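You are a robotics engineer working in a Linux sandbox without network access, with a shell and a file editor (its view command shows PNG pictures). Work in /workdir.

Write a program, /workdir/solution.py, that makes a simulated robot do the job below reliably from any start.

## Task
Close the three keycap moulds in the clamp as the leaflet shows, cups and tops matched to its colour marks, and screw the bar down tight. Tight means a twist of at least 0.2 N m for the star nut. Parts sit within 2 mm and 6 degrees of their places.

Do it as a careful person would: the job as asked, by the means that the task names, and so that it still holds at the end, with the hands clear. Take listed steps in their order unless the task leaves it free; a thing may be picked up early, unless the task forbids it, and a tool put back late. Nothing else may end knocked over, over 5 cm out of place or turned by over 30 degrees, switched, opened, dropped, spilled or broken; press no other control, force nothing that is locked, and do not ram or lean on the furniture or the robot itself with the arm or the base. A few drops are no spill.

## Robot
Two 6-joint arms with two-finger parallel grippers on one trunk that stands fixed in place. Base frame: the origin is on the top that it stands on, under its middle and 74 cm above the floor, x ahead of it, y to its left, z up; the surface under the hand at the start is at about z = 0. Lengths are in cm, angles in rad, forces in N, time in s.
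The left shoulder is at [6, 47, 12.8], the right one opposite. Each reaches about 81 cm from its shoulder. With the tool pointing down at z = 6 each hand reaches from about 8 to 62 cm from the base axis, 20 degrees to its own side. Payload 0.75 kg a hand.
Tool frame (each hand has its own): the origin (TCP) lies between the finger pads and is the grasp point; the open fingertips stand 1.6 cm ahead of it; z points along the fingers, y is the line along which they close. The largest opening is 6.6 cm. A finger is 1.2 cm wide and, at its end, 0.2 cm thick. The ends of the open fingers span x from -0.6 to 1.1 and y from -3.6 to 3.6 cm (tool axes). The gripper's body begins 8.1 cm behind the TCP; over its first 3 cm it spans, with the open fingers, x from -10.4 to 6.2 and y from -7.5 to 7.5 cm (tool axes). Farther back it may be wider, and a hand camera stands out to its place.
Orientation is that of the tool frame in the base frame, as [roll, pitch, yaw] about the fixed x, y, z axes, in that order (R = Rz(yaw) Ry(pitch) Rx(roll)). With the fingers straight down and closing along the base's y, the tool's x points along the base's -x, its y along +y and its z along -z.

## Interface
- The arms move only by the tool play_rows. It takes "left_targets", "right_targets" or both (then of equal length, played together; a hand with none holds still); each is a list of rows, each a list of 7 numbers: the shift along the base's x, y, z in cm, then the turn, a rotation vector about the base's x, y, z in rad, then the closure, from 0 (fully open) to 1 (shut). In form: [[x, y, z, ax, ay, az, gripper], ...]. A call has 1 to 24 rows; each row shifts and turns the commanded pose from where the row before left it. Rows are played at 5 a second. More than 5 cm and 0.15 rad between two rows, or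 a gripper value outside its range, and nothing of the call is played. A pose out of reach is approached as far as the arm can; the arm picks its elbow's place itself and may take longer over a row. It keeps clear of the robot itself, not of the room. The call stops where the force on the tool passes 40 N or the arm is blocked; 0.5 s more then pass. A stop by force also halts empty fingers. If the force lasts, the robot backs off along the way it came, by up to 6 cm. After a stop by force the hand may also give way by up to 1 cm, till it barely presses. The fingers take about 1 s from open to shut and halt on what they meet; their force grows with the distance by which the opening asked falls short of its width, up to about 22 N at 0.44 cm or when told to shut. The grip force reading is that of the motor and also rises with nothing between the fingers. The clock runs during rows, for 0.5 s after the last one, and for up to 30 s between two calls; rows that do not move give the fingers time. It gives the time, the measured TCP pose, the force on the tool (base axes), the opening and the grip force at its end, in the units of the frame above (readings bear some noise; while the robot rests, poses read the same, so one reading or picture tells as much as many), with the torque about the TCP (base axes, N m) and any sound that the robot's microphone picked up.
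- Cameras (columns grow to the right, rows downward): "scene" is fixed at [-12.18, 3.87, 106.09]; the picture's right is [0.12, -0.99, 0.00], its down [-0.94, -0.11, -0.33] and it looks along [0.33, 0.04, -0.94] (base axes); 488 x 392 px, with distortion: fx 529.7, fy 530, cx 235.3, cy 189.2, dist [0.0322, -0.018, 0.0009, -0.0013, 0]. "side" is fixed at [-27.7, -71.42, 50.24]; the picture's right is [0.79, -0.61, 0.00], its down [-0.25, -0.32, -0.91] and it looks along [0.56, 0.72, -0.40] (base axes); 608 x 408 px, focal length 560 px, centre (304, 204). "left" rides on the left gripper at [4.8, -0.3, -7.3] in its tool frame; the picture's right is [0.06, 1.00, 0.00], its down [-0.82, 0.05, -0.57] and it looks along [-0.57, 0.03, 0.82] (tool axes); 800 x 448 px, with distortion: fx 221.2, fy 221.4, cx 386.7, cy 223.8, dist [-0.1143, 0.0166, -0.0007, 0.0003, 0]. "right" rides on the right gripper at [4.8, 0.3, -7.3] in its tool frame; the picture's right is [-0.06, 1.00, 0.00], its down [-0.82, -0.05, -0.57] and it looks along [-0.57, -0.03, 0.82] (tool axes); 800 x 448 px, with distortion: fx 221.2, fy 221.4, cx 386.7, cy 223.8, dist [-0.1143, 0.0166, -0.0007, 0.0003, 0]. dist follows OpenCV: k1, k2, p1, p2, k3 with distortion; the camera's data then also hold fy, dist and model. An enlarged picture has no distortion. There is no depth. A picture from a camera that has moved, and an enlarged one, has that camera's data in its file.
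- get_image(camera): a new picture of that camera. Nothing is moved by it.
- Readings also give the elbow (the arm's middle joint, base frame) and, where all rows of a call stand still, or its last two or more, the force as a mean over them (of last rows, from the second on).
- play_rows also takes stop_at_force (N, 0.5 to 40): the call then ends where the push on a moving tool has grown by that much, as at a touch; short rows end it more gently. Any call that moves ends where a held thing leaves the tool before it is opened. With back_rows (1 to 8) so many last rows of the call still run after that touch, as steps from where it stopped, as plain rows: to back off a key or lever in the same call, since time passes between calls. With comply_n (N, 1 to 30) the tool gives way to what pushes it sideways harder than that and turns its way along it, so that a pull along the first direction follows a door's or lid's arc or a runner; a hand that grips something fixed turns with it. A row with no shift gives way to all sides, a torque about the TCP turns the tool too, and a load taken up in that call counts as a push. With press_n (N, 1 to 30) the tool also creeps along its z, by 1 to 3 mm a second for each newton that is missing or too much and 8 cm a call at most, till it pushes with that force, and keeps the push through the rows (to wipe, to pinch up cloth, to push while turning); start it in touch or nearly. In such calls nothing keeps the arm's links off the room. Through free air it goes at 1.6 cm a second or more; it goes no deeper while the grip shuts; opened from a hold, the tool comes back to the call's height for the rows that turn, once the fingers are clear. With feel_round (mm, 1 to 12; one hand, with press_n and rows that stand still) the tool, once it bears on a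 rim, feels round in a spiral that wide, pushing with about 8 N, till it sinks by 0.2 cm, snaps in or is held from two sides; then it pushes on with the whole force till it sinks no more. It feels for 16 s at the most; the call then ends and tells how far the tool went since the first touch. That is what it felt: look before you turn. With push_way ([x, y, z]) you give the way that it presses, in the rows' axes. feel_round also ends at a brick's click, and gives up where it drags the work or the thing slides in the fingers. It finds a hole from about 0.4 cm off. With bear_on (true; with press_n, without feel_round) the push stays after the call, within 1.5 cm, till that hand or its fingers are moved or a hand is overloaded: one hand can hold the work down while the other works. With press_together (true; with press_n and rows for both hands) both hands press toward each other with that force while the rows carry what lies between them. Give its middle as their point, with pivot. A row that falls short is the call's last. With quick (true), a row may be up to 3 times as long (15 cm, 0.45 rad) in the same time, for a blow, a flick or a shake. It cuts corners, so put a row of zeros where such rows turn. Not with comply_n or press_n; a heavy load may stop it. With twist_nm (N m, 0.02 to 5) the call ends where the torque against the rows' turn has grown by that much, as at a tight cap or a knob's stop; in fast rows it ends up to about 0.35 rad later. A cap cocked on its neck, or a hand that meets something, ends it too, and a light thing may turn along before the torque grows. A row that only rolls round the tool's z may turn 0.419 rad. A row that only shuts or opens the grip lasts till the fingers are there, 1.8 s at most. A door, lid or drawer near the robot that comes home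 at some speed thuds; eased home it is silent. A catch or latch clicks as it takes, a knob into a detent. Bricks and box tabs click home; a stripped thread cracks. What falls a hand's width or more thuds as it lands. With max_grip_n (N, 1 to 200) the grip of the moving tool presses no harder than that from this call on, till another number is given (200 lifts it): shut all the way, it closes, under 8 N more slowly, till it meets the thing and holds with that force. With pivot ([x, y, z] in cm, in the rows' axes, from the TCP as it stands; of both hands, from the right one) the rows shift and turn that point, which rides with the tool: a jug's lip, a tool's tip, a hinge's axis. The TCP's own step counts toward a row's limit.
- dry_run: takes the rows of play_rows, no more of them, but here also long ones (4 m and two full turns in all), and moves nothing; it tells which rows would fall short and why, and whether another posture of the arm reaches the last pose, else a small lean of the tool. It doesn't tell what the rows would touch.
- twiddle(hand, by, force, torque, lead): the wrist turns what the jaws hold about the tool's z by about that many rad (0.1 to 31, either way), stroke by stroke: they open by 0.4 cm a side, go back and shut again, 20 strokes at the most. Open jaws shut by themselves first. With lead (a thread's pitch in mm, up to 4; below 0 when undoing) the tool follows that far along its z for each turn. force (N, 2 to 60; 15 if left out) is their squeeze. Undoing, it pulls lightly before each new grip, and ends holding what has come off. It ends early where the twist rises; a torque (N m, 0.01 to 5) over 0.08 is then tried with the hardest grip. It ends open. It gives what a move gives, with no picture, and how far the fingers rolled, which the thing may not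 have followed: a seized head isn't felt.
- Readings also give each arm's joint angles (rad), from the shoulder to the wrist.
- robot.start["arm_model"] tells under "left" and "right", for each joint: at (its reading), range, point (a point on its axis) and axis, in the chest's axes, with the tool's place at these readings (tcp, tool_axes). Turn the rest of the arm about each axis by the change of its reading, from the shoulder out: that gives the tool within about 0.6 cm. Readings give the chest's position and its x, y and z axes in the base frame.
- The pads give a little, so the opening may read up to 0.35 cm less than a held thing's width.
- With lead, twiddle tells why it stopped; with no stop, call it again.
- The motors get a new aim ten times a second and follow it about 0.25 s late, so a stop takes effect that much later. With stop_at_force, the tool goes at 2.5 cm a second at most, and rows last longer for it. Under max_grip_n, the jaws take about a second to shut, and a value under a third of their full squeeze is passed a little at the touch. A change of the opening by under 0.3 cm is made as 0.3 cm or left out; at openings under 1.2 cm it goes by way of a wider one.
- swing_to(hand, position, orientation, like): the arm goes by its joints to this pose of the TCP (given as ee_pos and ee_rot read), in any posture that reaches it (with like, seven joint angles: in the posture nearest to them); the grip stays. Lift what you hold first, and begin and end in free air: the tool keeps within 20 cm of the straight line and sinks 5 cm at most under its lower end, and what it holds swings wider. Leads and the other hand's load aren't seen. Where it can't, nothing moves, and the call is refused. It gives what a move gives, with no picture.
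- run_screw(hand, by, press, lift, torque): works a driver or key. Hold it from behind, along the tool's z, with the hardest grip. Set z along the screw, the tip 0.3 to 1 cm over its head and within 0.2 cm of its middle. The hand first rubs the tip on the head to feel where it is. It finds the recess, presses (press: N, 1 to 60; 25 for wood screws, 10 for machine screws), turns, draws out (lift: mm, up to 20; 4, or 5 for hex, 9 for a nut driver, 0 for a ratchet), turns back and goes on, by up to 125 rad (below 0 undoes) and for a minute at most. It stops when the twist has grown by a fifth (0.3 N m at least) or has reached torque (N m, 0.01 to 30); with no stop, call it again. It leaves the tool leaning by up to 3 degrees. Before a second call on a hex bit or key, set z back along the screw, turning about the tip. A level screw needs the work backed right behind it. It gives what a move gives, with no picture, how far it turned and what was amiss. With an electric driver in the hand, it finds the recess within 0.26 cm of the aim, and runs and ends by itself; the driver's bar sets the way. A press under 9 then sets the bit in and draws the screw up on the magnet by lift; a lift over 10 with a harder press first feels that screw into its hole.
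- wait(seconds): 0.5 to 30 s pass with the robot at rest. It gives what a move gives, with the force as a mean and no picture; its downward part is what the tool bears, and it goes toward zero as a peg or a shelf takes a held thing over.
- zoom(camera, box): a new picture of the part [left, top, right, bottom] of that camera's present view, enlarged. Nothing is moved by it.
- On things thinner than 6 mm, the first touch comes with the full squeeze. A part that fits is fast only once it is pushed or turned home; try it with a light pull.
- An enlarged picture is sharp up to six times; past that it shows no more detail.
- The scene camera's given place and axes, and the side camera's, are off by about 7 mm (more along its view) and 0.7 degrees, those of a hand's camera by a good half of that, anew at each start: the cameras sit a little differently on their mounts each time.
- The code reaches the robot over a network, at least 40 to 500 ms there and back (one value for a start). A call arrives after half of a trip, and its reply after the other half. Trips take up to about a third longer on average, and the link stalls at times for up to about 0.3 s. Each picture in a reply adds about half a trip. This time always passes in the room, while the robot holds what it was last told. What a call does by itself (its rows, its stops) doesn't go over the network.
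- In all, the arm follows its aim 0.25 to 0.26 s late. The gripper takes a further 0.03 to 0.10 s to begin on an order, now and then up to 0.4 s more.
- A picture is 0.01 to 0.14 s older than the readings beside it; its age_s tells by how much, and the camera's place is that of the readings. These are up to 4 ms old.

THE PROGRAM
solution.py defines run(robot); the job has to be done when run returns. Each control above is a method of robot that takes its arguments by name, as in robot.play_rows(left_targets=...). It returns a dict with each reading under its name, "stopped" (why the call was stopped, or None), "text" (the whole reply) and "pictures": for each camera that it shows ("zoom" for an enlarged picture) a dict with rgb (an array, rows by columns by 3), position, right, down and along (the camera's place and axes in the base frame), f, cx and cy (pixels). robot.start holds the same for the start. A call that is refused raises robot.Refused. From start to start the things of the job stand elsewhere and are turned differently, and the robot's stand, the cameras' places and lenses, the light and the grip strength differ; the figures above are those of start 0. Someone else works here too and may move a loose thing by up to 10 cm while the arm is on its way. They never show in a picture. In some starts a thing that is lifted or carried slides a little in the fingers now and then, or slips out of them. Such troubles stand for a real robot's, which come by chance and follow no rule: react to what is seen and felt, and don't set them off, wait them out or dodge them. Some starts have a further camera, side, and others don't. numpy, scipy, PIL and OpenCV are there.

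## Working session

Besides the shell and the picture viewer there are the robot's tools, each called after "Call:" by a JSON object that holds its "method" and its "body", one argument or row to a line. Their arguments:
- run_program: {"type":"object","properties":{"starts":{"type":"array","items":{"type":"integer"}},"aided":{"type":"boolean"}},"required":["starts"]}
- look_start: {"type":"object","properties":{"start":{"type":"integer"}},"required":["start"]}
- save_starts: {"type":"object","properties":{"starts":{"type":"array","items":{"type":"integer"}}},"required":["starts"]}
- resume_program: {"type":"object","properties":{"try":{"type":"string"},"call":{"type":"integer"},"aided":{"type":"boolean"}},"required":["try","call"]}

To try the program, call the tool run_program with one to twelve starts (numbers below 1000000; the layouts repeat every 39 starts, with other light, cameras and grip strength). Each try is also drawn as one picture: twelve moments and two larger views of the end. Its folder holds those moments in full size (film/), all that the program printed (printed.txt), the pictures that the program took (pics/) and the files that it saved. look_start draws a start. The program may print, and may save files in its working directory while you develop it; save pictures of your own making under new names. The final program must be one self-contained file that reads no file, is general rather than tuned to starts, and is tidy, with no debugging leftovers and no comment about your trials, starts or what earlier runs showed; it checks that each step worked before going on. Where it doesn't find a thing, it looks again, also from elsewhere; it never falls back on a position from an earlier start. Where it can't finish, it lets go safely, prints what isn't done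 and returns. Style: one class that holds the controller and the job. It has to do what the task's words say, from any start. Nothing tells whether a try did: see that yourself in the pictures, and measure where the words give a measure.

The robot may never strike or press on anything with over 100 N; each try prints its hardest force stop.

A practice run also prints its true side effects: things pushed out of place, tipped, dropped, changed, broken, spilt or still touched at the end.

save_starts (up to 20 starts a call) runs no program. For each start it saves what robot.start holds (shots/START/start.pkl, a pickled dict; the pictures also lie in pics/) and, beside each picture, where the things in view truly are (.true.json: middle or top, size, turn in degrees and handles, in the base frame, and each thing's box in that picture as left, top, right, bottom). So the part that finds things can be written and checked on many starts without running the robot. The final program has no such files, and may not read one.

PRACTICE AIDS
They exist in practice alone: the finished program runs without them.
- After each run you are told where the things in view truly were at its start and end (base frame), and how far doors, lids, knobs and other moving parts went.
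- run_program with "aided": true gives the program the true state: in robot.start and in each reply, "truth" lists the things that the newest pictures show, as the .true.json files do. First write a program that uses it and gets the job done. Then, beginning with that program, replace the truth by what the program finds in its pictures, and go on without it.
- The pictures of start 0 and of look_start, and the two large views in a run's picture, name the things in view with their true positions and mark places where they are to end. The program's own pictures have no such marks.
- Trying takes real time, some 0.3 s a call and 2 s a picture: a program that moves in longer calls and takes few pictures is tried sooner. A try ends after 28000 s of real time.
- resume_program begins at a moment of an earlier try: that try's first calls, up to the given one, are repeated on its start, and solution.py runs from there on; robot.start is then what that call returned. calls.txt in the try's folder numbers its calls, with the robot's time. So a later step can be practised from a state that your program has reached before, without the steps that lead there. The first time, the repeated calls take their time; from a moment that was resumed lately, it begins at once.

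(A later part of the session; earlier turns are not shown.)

Call:
{"method": "run_program", "body": {
  "starts": [43,44,45,46,47,48,49,50,51,52,53,54]
}}

```text
start 43: the program ran to its end; ended at 1531 s after 1026 calls; force stops 0; side effects: none; picture: runs/041_start43/film.png
truly, at the start (base frame, cm): mould clamp middle [25.9, -0.4, 3.5], turned -93.0 degrees; mould cup middle [11.2, 5.9, 1.4], turned 109.0 degrees; mould cup middle [16.4, 23.6, 1.4], turned -130.0 degrees; mould cup middle [24.7, 30.8, 1.4], turned 21.0 degrees; stem core middle [18.3, -10.7, 1.2], turned 143.0 degrees; stem core middle [23.2, 20.6, 1.2], turned -27.0 degrees; stem core middle [17.6, 15.4, 1.2], turned -152.0 degrees; mould top middle [24.7, -39.7, 0.8], turned -123.0 degrees; mould top middle [12.7, -24.5, 0.8], turned -50.0 degrees; mould top middle [32.7, -22.4, 0.8], turned -11.0 degrees; pressure bar middle [33.9, -1.8, 0.5], turned -94.0 degrees; star nut middle [9.7, 17.2, 0.7], turned -39.0 degrees; star nut middle [20.7, -24.7, 0.7], turned -29.0 degrees; mould leaflet middle [48.2, 19.9, 13.3], turned -89.0 degrees; volume knob middle [34.2, 45.1, 0.8], turned -90.0 degrees; pad keycap middle [29.4, 45.1, 0.6], turned -88.0 degrees
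truly, at the end (base frame, cm): mould clamp middle [25.8, -0.5, 3.5], turned -92.0 degrees; mould cup middle [25.8, -0.4, 2.2], turned 88.0 degrees; mould cup middle [25.6, -6.4, 2.2], turned 88.0 degrees; mould cup middle [26.1, 5.6, 2.2], turned -92.0 degrees; stem core middle [25.6, -6.5, 3.1], turned 178.0 degrees; stem core middle [26.1, 5.5, 3.1], turned -92.0 degrees; stem core middle [25.8, -0.5, 3.1], turned 178.0 degrees; mould top middle [25.6, -6.5, 3.8], turned -92.0 degrees; mould top middle [26.1, 5.5, 3.8], turned 88.0 degrees; mould top middle [25.8, -0.5, 3.8], turned 88.0 degrees; pressure bar middle [25.9, -0.5, 5.1], turned -92.0 degrees; star nut middle [26.2, 9.7, 6.2], turned -159.0 degrees; star nut middle [25.4, -10.6, 6.2], turned -32.0 degrees; pad switch middle [24.6, 54.7, 0.8], turned -84.0 degrees; pad switch middle [19.8, 54.7, 0.8], turned -91.0 degrees; pad switch middle [24.6, 59.5, 0.8], turned -89.0 degrees
The moulds are closed and both nuts are tight.

start 44: the program ran to its end; ended at 1507 s after 1135 calls; force stops 0; side effects: none; picture: runs/041_start44/film.png
truly, at the start (base frame, cm): mould clamp middle [25.0, 0.0, 3.5], turned -90.0 degrees; mould cup middle [7.6, 11.1, 1.4], turned 115.0 degrees; mould cup middle [14.6, 21.0, 1.4], turned -73.0 degrees; mould cup middle [30.4, 22.0, 1.4], turned -153.0 degrees; stem core middle [16.5, -11.2, 1.2], turned -147.0 degrees; stem core middle [21.9, 29.3, 1.2], turned -29.0 degrees; stem core middle [27.5, -15.3, 1.2], turned -119.0 degrees; mould top middle [27.7, -21.8, 0.8], turned 10.0 degrees; mould top middle [34.9, -20.3, 0.8], turned 15.0 degrees; mould top middle [13.3, -1.8, 0.8], turned 47.0 degrees; pressure bar middle [46.5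, -20.0, 0.5], turned -89.0 degrees; star nut middle [13.9, 33.4, 0.7], turned -45.0 degrees; star nut middle [31.5, -5.1, 0.7], turned -177.0 degrees; mould leaflet middle [48.0, 21.0, 13.3], turned -93.0 degrees; volume knob middle [34.2, 45.1, 0.8], turned -90.0 degrees; pad keycap middle [29.4, 45.1, 0.6], turned -88.0 degrees
truly, at the end (base frame, cm): mould clamp middle [24.6, 0.3, 3.5], turned -90.0 degrees; mould cup middle [24.7, 0.3, 2.2], turned -90.0 degrees; mould cup middle [24.7, -5.7, 2.2], turned 90.0 degrees; mould cup middle [24.6, 6.3, 2.2], turned -90.0 degrees; stem core middle [24.7, -5.7, 3.1], turned -90.0 degrees; stem core middle [24.7, 6.3, 3.1], turned -90.0 degrees; stem core middle [24.7, 0.3, 3.1], turned -180.0 degrees; mould top middle [24.7, -5.7, 3.8], turned 90.0 degrees; mould top middle [24.6, 6.3, 3.8], turned -90.0 degrees; mould top middle [24.7, 0.3, 3.8], turned 90.0 degrees; pressure bar middle [24.7, 0.2, 5.1], turned -90.0 degrees; star nut middle [24.6, 10.5, 6.2], turned -158.0 degrees; star nut middle [24.7, -9.9, 6.2], turned 37.0 degrees; pad switch middle [24.6, 54.7, 0.8], turned -84.0 degrees; pad switch middle [19.8, 54.7, 0.8], turned -91.0 degrees; pad switch middle [24.6, 59.5, 0.8], turned -89.0 degrees
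The moulds are closed and both nuts are tight.

start 45: the program ran to its end; ended at 706 s after 604 calls; force stops 0; side effects: none; picture: runs/041_start45/film.png
truly, at the start (base frame, cm): mould clamp middle [22.7, 11.5, 3.5], turned -92.0 degrees; mould cup middle [8.1, 8.8, 1.4], turned -105.0 degrees; mould cup middle [7.2, 23.7, 1.4], turned -88.0 degrees; mould cup middle [25.2, 46.7, 1.4], turned -156.0 degrees; stem core middle [24.5, 32.8, 1.2], turned 44.0 degrees; stem core middle [15.5, -3.2, 1.2], turned -1.0 degrees; stem core middle [19.0, 27.3, 1.2], turned 31.0 degrees; mould top middle [40.2, -19.3, 0.8], turned 7.0 degrees; mould top middle [29.6, -25.7, 0.8], turned -24.0 degrees; mould top middle [39.7, -0.1, 0.8], turned 46.0 degrees; pressure bar middle [32.2, 3.1, 0.5], turned -94.0 degrees; star nut middle [30.6, 30.4, 0.7], turned 97.0 degrees; star nut middle [24.3, -11.8, 0.7], turned 174.0 degrees; mould leaflet middle [47.4, 34.4, 13.3], turned -88.0 degrees; pad keycap middle [29.4, 55.1, 0.6], turned -88.0 degrees; volume knob middle [34.2, 55.1, 0.8], turned -90.0 degrees
truly, at the end (base frame, cm): mould clamp middle [22.7, 11.4, 3.5], turned -92.0 degrees; mould cup middle [22.7, 11.4, 2.2], turned 88.0 degrees; mould cup middle [22.5, 5.4, 2.2], turned -92.0 degrees; mould cup middle [23.0, 17.4, 2.2], turned 88.0 degrees; stem core middle [22.5, 5.4, 3.1], turned -2.0 degrees; stem core middle [22.8, 11.4, 3.1], turned -2.0 degrees; stem core middle [23.0, 17.4, 3.1], turned -2.0 degrees; mould top middle [22.5, 5.4, 3.8], turned 87.0 degrees; mould top middle [23.0, 17.4, 3.8], turned -92.0 degrees; mould top middle [22.7, 11.4, 3.8], turned 88.0 degrees; pressure bar middle [22.8, 11.4, 5.3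], turned -92.0 degrees; star nut middle [23.1, 21.6, 6.8], turned 89.0 degrees; star nut middle [22.3, 1.3, 6.8], turned -139.0 degrees; pad switch middle [19.8, 55.1, 0.8], turned -94.0 degrees; pad switch middle [24.6, 59.9, 0.8], turned -92.0 degrees; pad switch middle [19.8, 59.9, 0.8], turned -86.0 degrees
Trying again: the cup is not where it was.
Giving up: row 1 steps farther than a row can; nothing moved.
Not done: a nut is not known to be tight; a nut is not known to be tight.

start 46: the program ran to its end; ended at 1149 s after 919 calls; force stops 0; side effects: none; picture: runs/041_start46/film.png
truly, at the start (base frame, cm): mould clamp middle [21.1, -4.5, 3.5], turned -101.0 degrees; mould cup middle [20.6, -22.7, 1.4], turned -10.0 degrees; mould cup middle [9.5, -7.8, 1.4], turned -161.0 degrees; mould cup middle [8.5, 4.9, 1.4], turned 54.0 degrees; stem core middle [31.2, -15.5, 1.2], turned 86.0 degrees; stem core middle [16.5, 12.7, 1.2], turned 3.0 degrees; stem core middle [28.1, -20.9, 1.2], turned -164.0 degrees; mould top middle [29.3, -34.2, 0.8], turned 177.0 degrees; mould top middle [38.6, -42.1, 0.8], turned 96.0 degrees; mould top middle [10.0, -25.6, 0.8], turned -78.0 degrees; pressure bar middle [31.9, -0.3, 0.5], turned -92.0 degrees; star nut middle [24.0, 12.5, 0.7], turned 130.0 degrees; star nut middle [16.1, -34.9, 0.7], turned 124.0 degrees; pad keycap middle [34.2, 44.9, 0.6], turned -93.0 degrees; pad keycap middle [34.2, 49.7, 0.6], turned -87.0 degrees; volume knob middle [34.2, 40.1, 0.8], turned -90.0 degrees
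truly, at the end (base frame, cm): mould clamp middle [21.1, -4.5, 3.5], turned -100.0 degrees; mould cup middle [21.1, -4.4, 2.2], turned 80.0 degrees; mould cup middle [20.1, -10.4, 2.2], turned -100.0 degrees; mould cup middle [22.2, 1.4, 2.2], turned -101.0 degrees; stem core middle [21.1, -4.4, 3.1], turned 80.0 degrees; stem core middle [22.2, 1.4, 3.1], turned -11.0 degrees; stem core middle [20.1, -10.4, 3.1], turned -101.0 degrees; mould top middle [20.0, -10.4, 3.8], turned -100.0 degrees; mould top middle [22.2, 1.4, 3.8], turned 79.0 degrees; mould top middle [21.1, -4.5, 3.8], turned -100.0 degrees; pressure bar middle [21.1, -4.5, 5.5], turned 80.0 degrees; star nut middle [23.0, 5.6, 6.8], turned 79.0 degrees; star nut middle [16.1, -34.9, 0.7], turned 124.0 degrees; pad switch middle [24.6, 54.5, 0.8], turned -89.0 degrees; pad switch middle [19.8, 54.5, 0.8], turned -96.0 degrees; pad switch middle [24.6, 49.7, 0.8], turned -84.0 degrees
Trying again: the cup is not where it was.
Trying again: the nut is not in the right hand.
Trying again: the nut is not in the right hand.
Trying again: the nut is not in the right hand.
Trying again: the nut is not in the right hand.
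Trying again: the nut is not in the right hand.
Trying again: the nut is not in the right hand.
Trying again: the nut is not in the right hand.
Trying again: the nut is not in the right hand.
Trying again: the nut is not in the right hand.
Trying again: the nut is not in the right hand.
Giving up: seating a nut did not succeed in 10 tries.
Not done: a nut is not in its place; a nut is not known to be tight; a nut is not known to be tight.

start 47: the program ran to its end; ended at 1858 s after 1212 calls; force stops 0; side effects: none; picture: runs/041_start47/film.png
truly, at the start (base frame, cm): mould clamp middle [23.6, 1.4, 3.5], turned -78.0 degrees; mould cup middle [13.1, -9.0, 1.4], turned 173.0 degrees; mould cup middle [13.4, 1.2, 1.4], turned 159.0 degrees; mould cup middle [18.0, 26.5, 1.4], turned -48.0 degrees; stem core middle [25.0, 33.2, 1.2], turned 70.0 degrees; stem core middle [7.2, 4.4, 1.2], turned -31.0 degrees; stem core middle [40.5, 15.1, 1.2], turned 135.0 degrees; mould top middle [44.3, -16.7, 0.8], turned -27.0 degrees; mould top middle [13.6, -26.8, 0.8], turned -144.0 degrees; mould top middle [6.9, -12.1, 0.8], turned 165.0 degrees; pressure bar middle [33.9, -7.9, 0.5], turned -94.0 degrees; star nut middle [18.6, 17.1, 0.7], turned 104.0 degrees; star nut middle [18.1, -15.1, 0.7], turned -150.0 degrees; mould leaflet middle [54.3, 14.6, 13.3], turned -89.0 degrees; volume knob middle [34.2, 45.1, 0.8], turned -90.0 degrees; pad keycap middle [29.4, 45.1, 0.6], turned -88.0 degrees
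truly, at the end (base frame, cm): mould clamp middle [23.3, 1.6, 3.5], turned -79.0 degrees; mould cup middle [23.3, 1.5, 2.2], turned -79.0 degrees; mould cup middle [24.4, -4.3, 2.2], turned -79.0 degrees; mould cup middle [22.2, 7.4, 2.2], turned 101.0 degrees; stem core middle [23.3, 1.6, 3.1], turned 11.0 degrees; stem core middle [24.4, -4.2, 3.1], turned -79.0 degrees; stem core middle [22.2, 7.5, 3.1], turned -169.0 degrees; mould top middle [24.4, -4.3, 3.8], turned 101.0 degrees; mould top middle [22.1, 7.5, 3.8], turned 101.0 degrees; mould top middle [23.3, 1.6, 3.8], turned 101.0 degrees; pressure bar middle [23.2, 1.6, 5.1], turned -79.0 degrees; star nut middle [21.4, 11.6, 6.2], turned 42.0 degrees; star nut middle [25.2, -8.4, 6.3], turned 106.0 degrees; pad switch middle [24.6, 54.7, 0.8], turned -84.0 degrees; pad switch middle [19.8, 54.7, 0.8], turned -91.0 degrees; pad switch middle [24.6, 59.5, 0.8], turned -89.0 degrees
The moulds are closed and both nuts are tight.

start 48: the program ran to its end; ended at 1569 s after 1135 calls; force stops 0; side effects: none; picture: runs/041_start48/film.png
truly, at the start (base frame, cm): mould clamp middle [25.0, 0.0, 3.5], turned -90.0 degrees; mould cup middle [22.2, 21.5, 1.4], turned -127.0 degrees; mould cup middle [29.6, 35.1, 1.4], turned -96.0 degrees; mould cup middle [29.8, 22.6, 1.4], turned 148.0 degrees; stem core middle [17.4, 29.3, 1.2], turned 131.0 degrees; stem core middle [42.4, -9.6, 1.2], turned -84.0 degrees; stem core middle [15.5, -0.8, 1.2], turned 139.0 degrees; mould top middle [39.5, -35.2, 0.8], turned -90.0 degrees; mould top middle [13.8, -9.6, 0.8], turned -161.0 degrees; mould top middle [7.9, -17.3, 0.8], turned 105.0 degrees; pressure bar middle [32.2, -3.4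, 0.5], turned -89.0 degrees; star nut middle [13.5, 5.1, 0.7], turned -58.0 degrees; star nut middle [12.5, -23.5, 0.7], turned 36.0 degrees; mould leaflet middle [48.7, 15.0, 13.3], turned -89.0 degrees; volume knob middle [34.2, 45.1, 0.8], turned -90.0 degrees; pad keycap middle [29.4, 45.1, 0.6], turned -88.0 degrees
truly, at the end (base frame, cm): mould clamp middle [24.9, 0.2, 3.5], turned -91.0 degrees; mould cup middle [24.8, 0.2, 2.2], turned -91.0 degrees; mould cup middle [24.8, -5.8, 2.2], turned 89.0 degrees; mould cup middle [25.0, 6.1, 2.2], turned 89.0 degrees; stem core middle [24.8, 0.2, 3.1], turned 179.0 degrees; stem core middle [25.0, 6.2, 3.1], turned -91.0 degrees; stem core middle [24.8, -5.7, 3.1], turned 179.0 degrees; mould top middle [24.8, -5.8, 3.8], turned -91.0 degrees; mould top middle [25.0, 6.2, 3.8], turned 89.0 degrees; mould top middle [24.9, 0.2, 3.8], turned -91.0 degrees; pressure bar middle [25.0, 0.1, 5.1], turned -91.0 degrees; star nut middle [25.0, 10.4, 6.2], turned 141.0 degrees; star nut middle [24.7, -10.0, 6.2], turned 158.0 degrees; pad switch middle [24.6, 54.7, 0.8], turned -84.0 degrees; pad switch middle [19.8, 54.7, 0.8], turned -91.0 degrees; pad switch middle [24.6, 59.5, 0.8], turned -89.0 degrees
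Trying again: the core is not where it was.
The moulds are closed and both nuts are tight.

start 49: the program ran to its end; ended at 1031 s after 712 calls; force stops 0; side effects: none; picture: runs/041_start49/film.png
truly, at the start (base frame, cm): mould clamp middle [25.1, -2.6, 3.5], turned -81.0 degrees; mould cup middle [12.6, -0.6, 1.4], turned 26.0 degrees; mould cup middle [24.0, 23.5, 1.4], turned -7.0 degrees; mould cup middle [33.2, 13.7, 1.4], turned -61.0 degrees; stem core middle [18.5, 25.3, 1.2], turned -131.0 degrees; stem core middle [32.5, -26.2, 1.2], turned -44.0 degrees; stem core middle [21.5, -18.6, 1.2], turned 171.0 degrees; mould top middle [4.8, -20.2, 0.8], turned 84.0 degrees; mould top middle [5.6, -10.7, 0.8], turned -121.0 degrees; mould top middle [13.6, 10.7, 0.8], turned -128.0 degrees; pressure bar middle [34.2, -3.1, 0.5], turned -93.0 degrees; star nut middle [5.4, 22.2, 0.7], turned 59.0 degrees; star nut middle [41.8, -32.7, 0.7], turned -109.0 degrees; mould leaflet middle [49.3, 21.2, 13.3], turned -92.0 degrees; volume knob middle [34.2, 45.1, 0.8], turned -90.0 degrees; pad keycap middle [29.4, 45.1, 0.6], turned -88.0 degrees
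truly, at the end (base frame, cm): mould clamp middle [24.8, -2.7, 3.5], turned -83.0 degrees; mould cup middle [24.8, -2.7, 2.2], turned 97.0 degrees; mould cup middle [25.6, -8.7, 2.2], turned 97.0 degrees; mould cup middle [24.1, 3.2, 2.2], turned -83.0 degrees; stem core middle [24.0, 3.2, 3.1], turned -173.0 degrees; stem core middle [24.9, -2.7, 3.1], turned 7.0 degrees; stem core middle [25.6, -8.6, 3.1], turned -173.0 degrees; mould top middle [25.6, -8.7, 3.8], turned 97.0 degrees; mould top middle [24.1, 3.2, 3.8], turned 97.0 degrees; mould top middle [24.9, -2.7, 3.8], turned 97.0 degrees; pressure bar middle [24.7, -2.6, 5.5], turned -83.0 degrees; star nut middle [23.5, 7.4, 6.8], turned 112.0 degrees; star nut middle [26.0, -12.8, 6.8], turned 40.0 degrees; pad switch middle [24.6, 54.7, 0.8], turned -84.0 degrees; pad switch middle [19.8, 54.7, 0.8], turned -91.0 degrees; pad switch middle [24.6, 59.5, 0.8], turned -89.0 degrees
Trying again: the cup is not where it was.
Trying again: the bar is not in the right hand.
Trying again: the clamp is not where it was.
Trying again: the clamp is not where it was.
Trying again: the clamp is not where it was.
Trying again: the clamp is not where it was.
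Giving up: running a nut down did not succeed in 4 tries.
Not done: a nut is not known to be tight; a nut is not known to be tight.

start 50: the program ran to its end; ended at 1621 s after 1216 calls; force stops 0; side effects: none; picture: runs/041_start50/film.png
truly, at the start (base frame, cm): mould clamp middle [20.3, 7.4, 3.5], turned -88.0 degrees; mould cup middle [3.8, 20.3, 1.4], turned -129.0 degrees; mould cup middle [26.7, 39.1, 1.4], turned -122.0 degrees; mould cup middle [12.9, 11.2, 1.4], turned 176.0 degrees; stem core middle [15.5, -13.8, 1.2], turned 73.0 degrees; stem core middle [9.1, -11.7, 1.2], turned -27.0 degrees; stem core middle [34.9, -20.1, 1.2], turned -15.0 degrees; mould top middle [22.9, -19.0, 0.8], turned -145.0 degrees; mould top middle [12.1, -0.3, 0.8], turned 148.0 degrees; mould top middle [32.7, -7.7, 0.8], turned -178.0 degrees; pressure bar middle [30.2, 13.4, 0.5], turned -89.0 degrees; star nut middle [19.5, 25.1, 0.7], turned 166.0 degrees; star nut middle [22.9, -9.1, 0.7], turned 145.0 degrees; mould leaflet middle [45.2, 27.3, 13.3], turned -93.0 degrees; green t-shirt middle [64.6, -20.0, 0.2], its own corners (two of the hem, then the upper outer ends) [[82.9, -6.5, 0.2], [82.8, -33.4, 0.5], [55.9, -40.9, 0.3], [55.9, 0.9, 0.3]], the middle of its top edge [48.6, -20.0, 0.2], 100% lying open; folded green t-shirt middle [71.4, 13.5, 3.0], turned 91.0 degrees
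truly, at the end (base frame, cm): mould clamp middle [20.0, 7.7, 3.5], turned -89.0 degrees; mould cup middle [20.0, 7.6, 2.2], turned -89.0 degrees; mould cup middle [20.1, 1.6, 2.2], turned 91.0 degrees; mould cup middle [19.9, 13.6, 2.2], turned 91.0 degrees; stem core middle [20.1, 1.6, 3.1], turned 91.0 degrees; stem core middle [20.1, 7.7, 3.1], turned -179.0 degrees; stem core middle [20.0, 13.6, 3.1], turned -179.0 degrees; mould top middle [20.1, 1.6, 3.8], turned -89.0 degrees; mould top middle [19.9, 13.6, 3.8], turned 91.0 degrees; mould top middle [20.1, 7.6, 3.8], turned 91.0 degrees; pressure bar middle [20.0, 7.7, 5.1], turned -89.0 degrees; star nut middle [19.9, 17.9, 6.2], turned 18.0 degrees; star nut middle [20.1, -2.5, 6.2], turned 97.0 degrees; pad keycap middle [24.4, 55.1, 0.6], turned -88.0 degrees; pad switch middle [19.6, 59.9, 0.8], turned -92.0 degrees; pad keycap middle [24.4, 59.9, 0.6], turned -95.0 degrees
The moulds are closed and both nuts are tight.

start 51: the program ran to its end; ended at 2290 s after 1328 calls; force stops 0; side effects: none; picture: runs/041_start51/film.png
truly, at the start (base frame, cm): mould clamp middle [19.9, -9.3, 3.5], turned 90.0 degrees; mould cup middle [12.3, 20.1, 1.4], turned -154.0 degrees; mould cup middle [8.3, -6.8, 1.4], turned -122.0 degrees; mould cup middle [20.5, 13.0, 1.4], turned 171.0 degrees; stem core middle [35.1, -31.7, 1.2], turned 59.0 degrees; stem core middle [11.3, -34.9, 1.2], turned -171.0 degrees; stem core middle [41.2, -24.8, 1.2], turned 77.0 degrees; mould top middle [49.4, -24.1, 0.8], turned -117.0 degrees; mould top middle [23.0, -48.0, 0.8], turned -54.0 degrees; mould top middle [28.9, -27.3, 0.8], turned -83.0 degrees; pressure bar middle [27.9, -8.2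, 0.5], turned -91.0 degrees; star nut middle [28.4, 16.3, 0.7], turned 57.0 degrees; star nut middle [15.7, -26.9, 0.7], turned -79.0 degrees; mould leaflet middle [48.1, 5.2, 13.3], turned -95.0 degrees; pad keycap middle [29.4, 35.1, 0.6], turned -88.0 degrees; volume knob middle [34.2, 35.1, 0.8], turned -90.0 degrees
truly, at the end (base frame, cm): mould clamp middle [19.7, -9.0, 3.5], turned 90.0 degrees; mould cup middle [19.8, -9.0, 2.2], turned 90.0 degrees; mould cup middle [19.7, -3.1, 2.2], turned 90.0 degrees; mould cup middle [19.8, -15.0, 2.2], turned -90.0 degrees; stem core middle [19.7, -3.1, 3.1], turned 90.0 degrees; stem core middle [19.8, -15.0, 3.1], turned -180.0 degrees; stem core middle [19.8, -9.0, 3.1], turned -90.0 degrees; mould top middle [19.7, -3.1, 3.8], turned 90.0 degrees; mould top middle [19.8, -15.0, 3.8], turned 90.0 degrees; mould top middle [19.8, -9.0, 3.8], turned -90.0 degrees; pressure bar middle [19.8, -9.1, 5.1], turned -90.0 degrees; star nut middle [19.7, 1.2, 6.3], turned -119.0 degrees; star nut middle [19.8, -19.2, 6.2], turned -76.0 degrees; thumb nut middle [19.8, 59.0, 0.5], turned -90.0 degrees; pad switch middle [24.6, 49.5, 0.8], turned -89.0 degrees; pad switch middle [19.8, 49.5, 0.8], turned -96.0 degrees
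Trying again: the cup is not where it was.
Trying again: the core is not where it was.
Trying again: the core is not where it was.
The moulds are closed and both nuts are tight.

start 52: the program ran to its end; ended at 1740 s after 1237 calls; force stops 0; side effects: none; picture: runs/041_start52/film.png
truly, at the start (base frame, cm): mould clamp middle [26.1, -1.2, 3.5], turned -88.0 degrees; mould cup middle [18.3, 30.2, 1.4], turned 48.0 degrees; mould cup middle [22.0, 20.1, 1.4], turned 94.0 degrees; mould cup middle [28.2, 26.2, 1.4], turned 93.0 degrees; stem core middle [11.3, -9.6, 1.2], turned 46.0 degrees; stem core middle [41.7, -17.3, 1.2], turned -178.0 degrees; stem core middle [7.6, -5.0, 1.2], turned -104.0 degrees; mould top middle [28.0, -39.5, 0.8], turned 110.0 degrees; mould top middle [32.1, -27.0, 0.8], turned 132.0 degrees; mould top middle [20.2, -20.6, 0.8], turned 139.0 degrees; pressure bar middle [33.8, 4.5, 0.5], turned -87.0 degrees; star nut middle [11.7, 14.8, 0.7], turned -136.0 degrees; star nut middle [35.9, -12.4, 0.7], turned 62.0 degrees; mould leaflet middle [48.8, 18.6, 13.3], turned -94.0 degrees; green t-shirt middle [69.6, -30.0, 0.2], its own corners (two of the hem, then the upper outer ends) [[87.9, -16.5, 0.2], [87.8, -43.4, 0.5], [60.9, -50.9, 0.3], [60.9, -9.1, 0.3]], the middle of its top edge [53.6, -30.0, 0.2], 100% lying open; pad keycap middle [29.4, 45.1, 0.6], turned -88.0 degrees
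truly, at the end (base frame, cm): mould clamp middle [23.1, -2.2, 3.5], turned -102.0 degrees; mould cup middle [23.1, -2.1, 2.2], turned 78.0 degrees; mould cup middle [21.9, -8.0, 2.2], turned 78.0 degrees; mould cup middle [24.4, 3.7, 2.2], turned 78.0 degrees; stem core middle [23.2, -2.2, 3.1], turned 78.0 degrees; stem core middle [21.8, -8.0, 3.1], turned -102.0 degrees; stem core middle [24.4, 3.7, 3.1], turned -102.0 degrees; mould top middle [21.8, -8.0, 3.8], turned 78.0 degrees; mould top middle [24.4, 3.8, 3.8], turned 78.0 degrees; mould top middle [23.2, -2.1, 3.8], turned 78.0 degrees; pressure bar middle [23.1, -2.2, 5.1], turned 78.0 degrees; star nut middle [25.2, 7.8, 6.2], turned 69.0 degrees; star nut middle [21.0, -12.2, 6.2], turned 99.0 degrees; pad switch middle [19.8, 54.7, 0.8], turned -91.0 degrees; pad switch middle [24.6, 54.7, 0.8], turned -84.0 degrees; pad switch middle [19.8, 59.5, 0.8], turned -96.0 degrees
Trying again: the top is not where it was.
Trying again: the clamp is not where it was.
The moulds are closed and both nuts are tight.

start 53: the program ran to its end; ended at 1740 s after 1230 calls; force stops 0; side effects: none; picture: runs/041_start53/film.png
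truly, at the start (base frame, cm): mould clamp middle [26.2, 7.2, 3.5], turned -93.0 degrees; mould cup middle [14.2, -3.8, 1.4], turned -27.0 degrees; mould cup middle [30.0, 34.6, 1.4], turned 36.0 degrees; mould cup middle [18.7, 27.9, 1.4], turned -142.0 degrees; stem core middle [12.1, 17.4, 1.2], turned 50.0 degrees; stem core middle [28.9, 25.1, 1.2], turned 16.0 degrees; stem core middle [25.0, -10.0, 1.2], turned -144.0 degrees; mould top middle [29.0, -27.8, 0.8], turned 64.0 degrees; mould top middle [19.1, -18.3, 0.8], turned -27.0 degrees; mould top middle [30.1, -16.4, 0.8], turned -53.0 degrees; pressure bar middle [34.3, 11.6, 0.5], turned -91.0 degrees; star nut middle [24.7, 42.8, 0.7], turned -14.0 degrees; star nut middle [42.0, -4.7, 0.7], turned 78.0 degrees; mould leaflet middle [49.1, 31.9, 13.3], turned -86.0 degrees; green t-shirt middle [69.7, -20.0, 0.2], its own corners (two of the hem, then the upper outer ends) [[87.9, -6.5, 0.2], [87.9, -33.4, 0.5], [60.9, -40.9, 0.3], [60.9, 0.9, 0.3]], the middle of its top edge [53.6, -20.0, 0.2], 100% lying open
truly, at the end (base frame, cm): mould clamp middle [25.8, 7.4, 3.5], turned -92.0 degrees; mould cup middle [25.8, 7.3, 2.2], turned -92.0 degrees; mould cup middle [25.6, 1.4, 2.2], turned 88.0 degrees; mould cup middle [26.0, 13.3, 2.2], turned -92.0 degrees; stem core middle [25.7, 7.4, 3.1], turned -2.0 degrees; stem core middle [26.0, 13.4, 3.1], turned -2.0 degrees; stem core middle [25.6, 1.4, 3.1], turned 88.0 degrees; mould top middle [25.6, 1.4, 3.8], turned 88.0 degrees; mould top middle [26.0, 13.4, 3.8], turned -92.0 degrees; mould top middle [25.7, 7.4, 3.8], turned -92.0 degrees; pressure bar middle [25.8, 7.4, 5.1], turned -92.0 degrees; star nut middle [26.1, 17.6, 6.2],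 turned 121.0 degrees; star nut middle [25.4, -2.8, 6.2], turned -20.0 degrees; pad switch middle [19.8, 55.1, 0.8], turned -94.0 degrees; pad switch middle [19.8, 59.9, 0.8], turned -86.0 degrees; pad switch middle [24.6, 59.9, 0.8], turned -92.0 degrees
Trying again: the core is not where it was.
The moulds are closed and both nuts are tight.

start 54: the program crashed; ended at 707 s after 540 calls; force stops 0; side effects: cast bar is still touched; picture: runs/041_start54/film.png
truly, at the start (base frame, cm): mould clamp middle [22.6, -2.7, 3.5], turned -78.0 degrees; mould cup middle [12.1, 10.2, 1.4], turned -135.0 degrees; mould cup middle [24.1, 33.7, 1.4], turned 105.0 degrees; mould cup middle [6.2, 20.3, 1.4], turned 176.0 degrees; stem core middle [38.0, -10.0, 1.2], turned -32.0 degrees; stem core middle [50.1, -10.3, 1.2], turned 72.0 degrees; stem core middle [44.8, -12.3, 1.2], turned -3.0 degrees; mould top middle [28.1, -21.0, 0.8], turned -136.0 degrees; mould top middle [11.0, -11.0, 0.8], turned -78.0 degrees; mould top middle [49.5, -29.2, 0.8], turned -72.0 degrees; pressure bar middle [32.6, -2.5, 0.5], turned 94.0 degrees; star nut middle [32.1, 36.5, 0.7], turned 88.0 degrees; star nut middle [33.6, -30.4, 0.7], turned 102.0 degrees; mould leaflet middle [49.7, 16.2, 13.3], turned -95.0 degrees; green t-shirt middle [69.7, -30.0, 0.2], its own corners (two of the hem, then the upper outer ends) [[87.9, -16.5, 0.2], [87.9, -43.4, 0.5], [60.9, -50.9, 0.3], [60.9, -9.1, 0.3]], the middle of its top edge [53.6, -30.0, 0.2], 100% lying open
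truly, at the end (base frame, cm): mould clamp middle [22.6, -2.7, 3.5], turned -78.0 degrees; mould cup middle [22.6, -2.7, 2.2], turned 102.0 degrees; mould cup middle [23.8, -8.6, 2.2], turned -78.0 degrees; mould cup middle [21.3, 3.2, 2.2], turned 102.0 degrees; stem core middle [22.6, -2.7, 3.1], turned -78.0 degrees; stem core middle [23.9, -8.6, 3.1], turned -78.0 degrees; stem core middle [21.3, 3.2, 3.1], turned -169.0 degrees; mould top middle [23.9, -8.6, 3.8], turned -78.0 degrees; mould top middle [21.4, 3.2, 3.8], turned -78.0 degrees; mould top middle [22.6, -2.7, 3.8], turned -78.0 degrees; pressure bar middle [22.6, -2.5, 8.3], turned 102.0 degrees; star nut middle [32.1, 36.5, 0.7], turned 88.0 degrees; star nut middle [33.6, -30.4, 0.7], turned 102.0 degrees; pad switch middle [24.6, 54.7, 0.8], turned -84.0 degrees; pad switch middle [19.8, 54.7, 0.8], turned -91.0 degrees; pad switch middle [24.6, 59.5, 0.8], turned -89.0 degrees
Traceback (most recent call last):
  File "solution.py", line 1651, in run
    s=Dev(Counter(robot)); s.run(); s.log('END')
                           ~~~~~^^
  File "solution.py", line 1600, in run
    step()
    ~~~~^^
  File "solution.py", line 1568, in close_moulds
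    self.persist(lambda: self.attempt(part), lambda: part.seated, f'seating a {part.sort.name}')
    ~~~~~~~~~~~~^^^^^^^^^^^^^^^^^^^^^^^^^^^^^^^^^^^^^^^^^^^^^^^^^^^^^^^^^^^^^^^^^^^^^^^^^^^^^^^^
  File "solution.py", line 1424, in persist
    step()
    ~~~~^^
  File "solution.py", line 1568, in <lambda>
    self.persist(lambda: self.attempt(part), lambda: part.seated, f'seating a {part.sort.name}')
                         ~~~~~~~~~~~~^^^^^^
  File "solution.py", line 1390, in attempt
    if not self.insert(arm):
           ~~~~~~~~~~~^^^^^
  File "solution.py", line 1351, in insert
    self.aim_from_above(arm, BAR_IN_AIR)
    ~~~~~~~~~~~~~~~~~~~^^^^^^^^^^^^^^^^^
  File "solution.py", line 1326, in aim_from_above
    bar = fit([view], self.bar.sort.form, slid(view, self.bar.sort.form, held, 1.0), 0.3, trust)
                                          ~~~~^^^^^^^^^^^^^^^^^^^^^^^^^^^^^^^^^^^^^
  File "solution.py", line 539, in slid
    return place @ pose((max(np.arange(-reach, reach, 0.04), key=support), 0, 0))
                         ~~~^^^^^^^^^^^^^^^^^^^^^^^^^^^^^^^^^^^^^^^^^^^^^
  File "solution.py", line 537, in support
    return pick_steps(*steps_across(view, pixels, normals, 3), np.zeros(len(points)), 1.3)[2].sum()
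                       ~~~~~~~~~~~~^^^^^^^^^^^^^^^^^^^^^^^^^^
  File "solution.py", line 438, in steps_across
    profile = profile + cv2.remap(view.tone, at, None, cv2.INTER_LINEAR, borderMode=cv2.BORDER_REPLICATE) / 3
                        ~~~~~~~~~^^^^^^^^^^^^^^^^^^^^^^^^^^^^^^^^^^^^^^^^^^^^^^^^^^^^^^^^^^^^^^^^^^^^^^^^
cv2.error: OpenCV(4.12.0) /io/opencv/modules/imgproc/src/imgwarp.cpp:1703: error: (-215:Assertion failed) !_map1.empty() in function 'remap'
```

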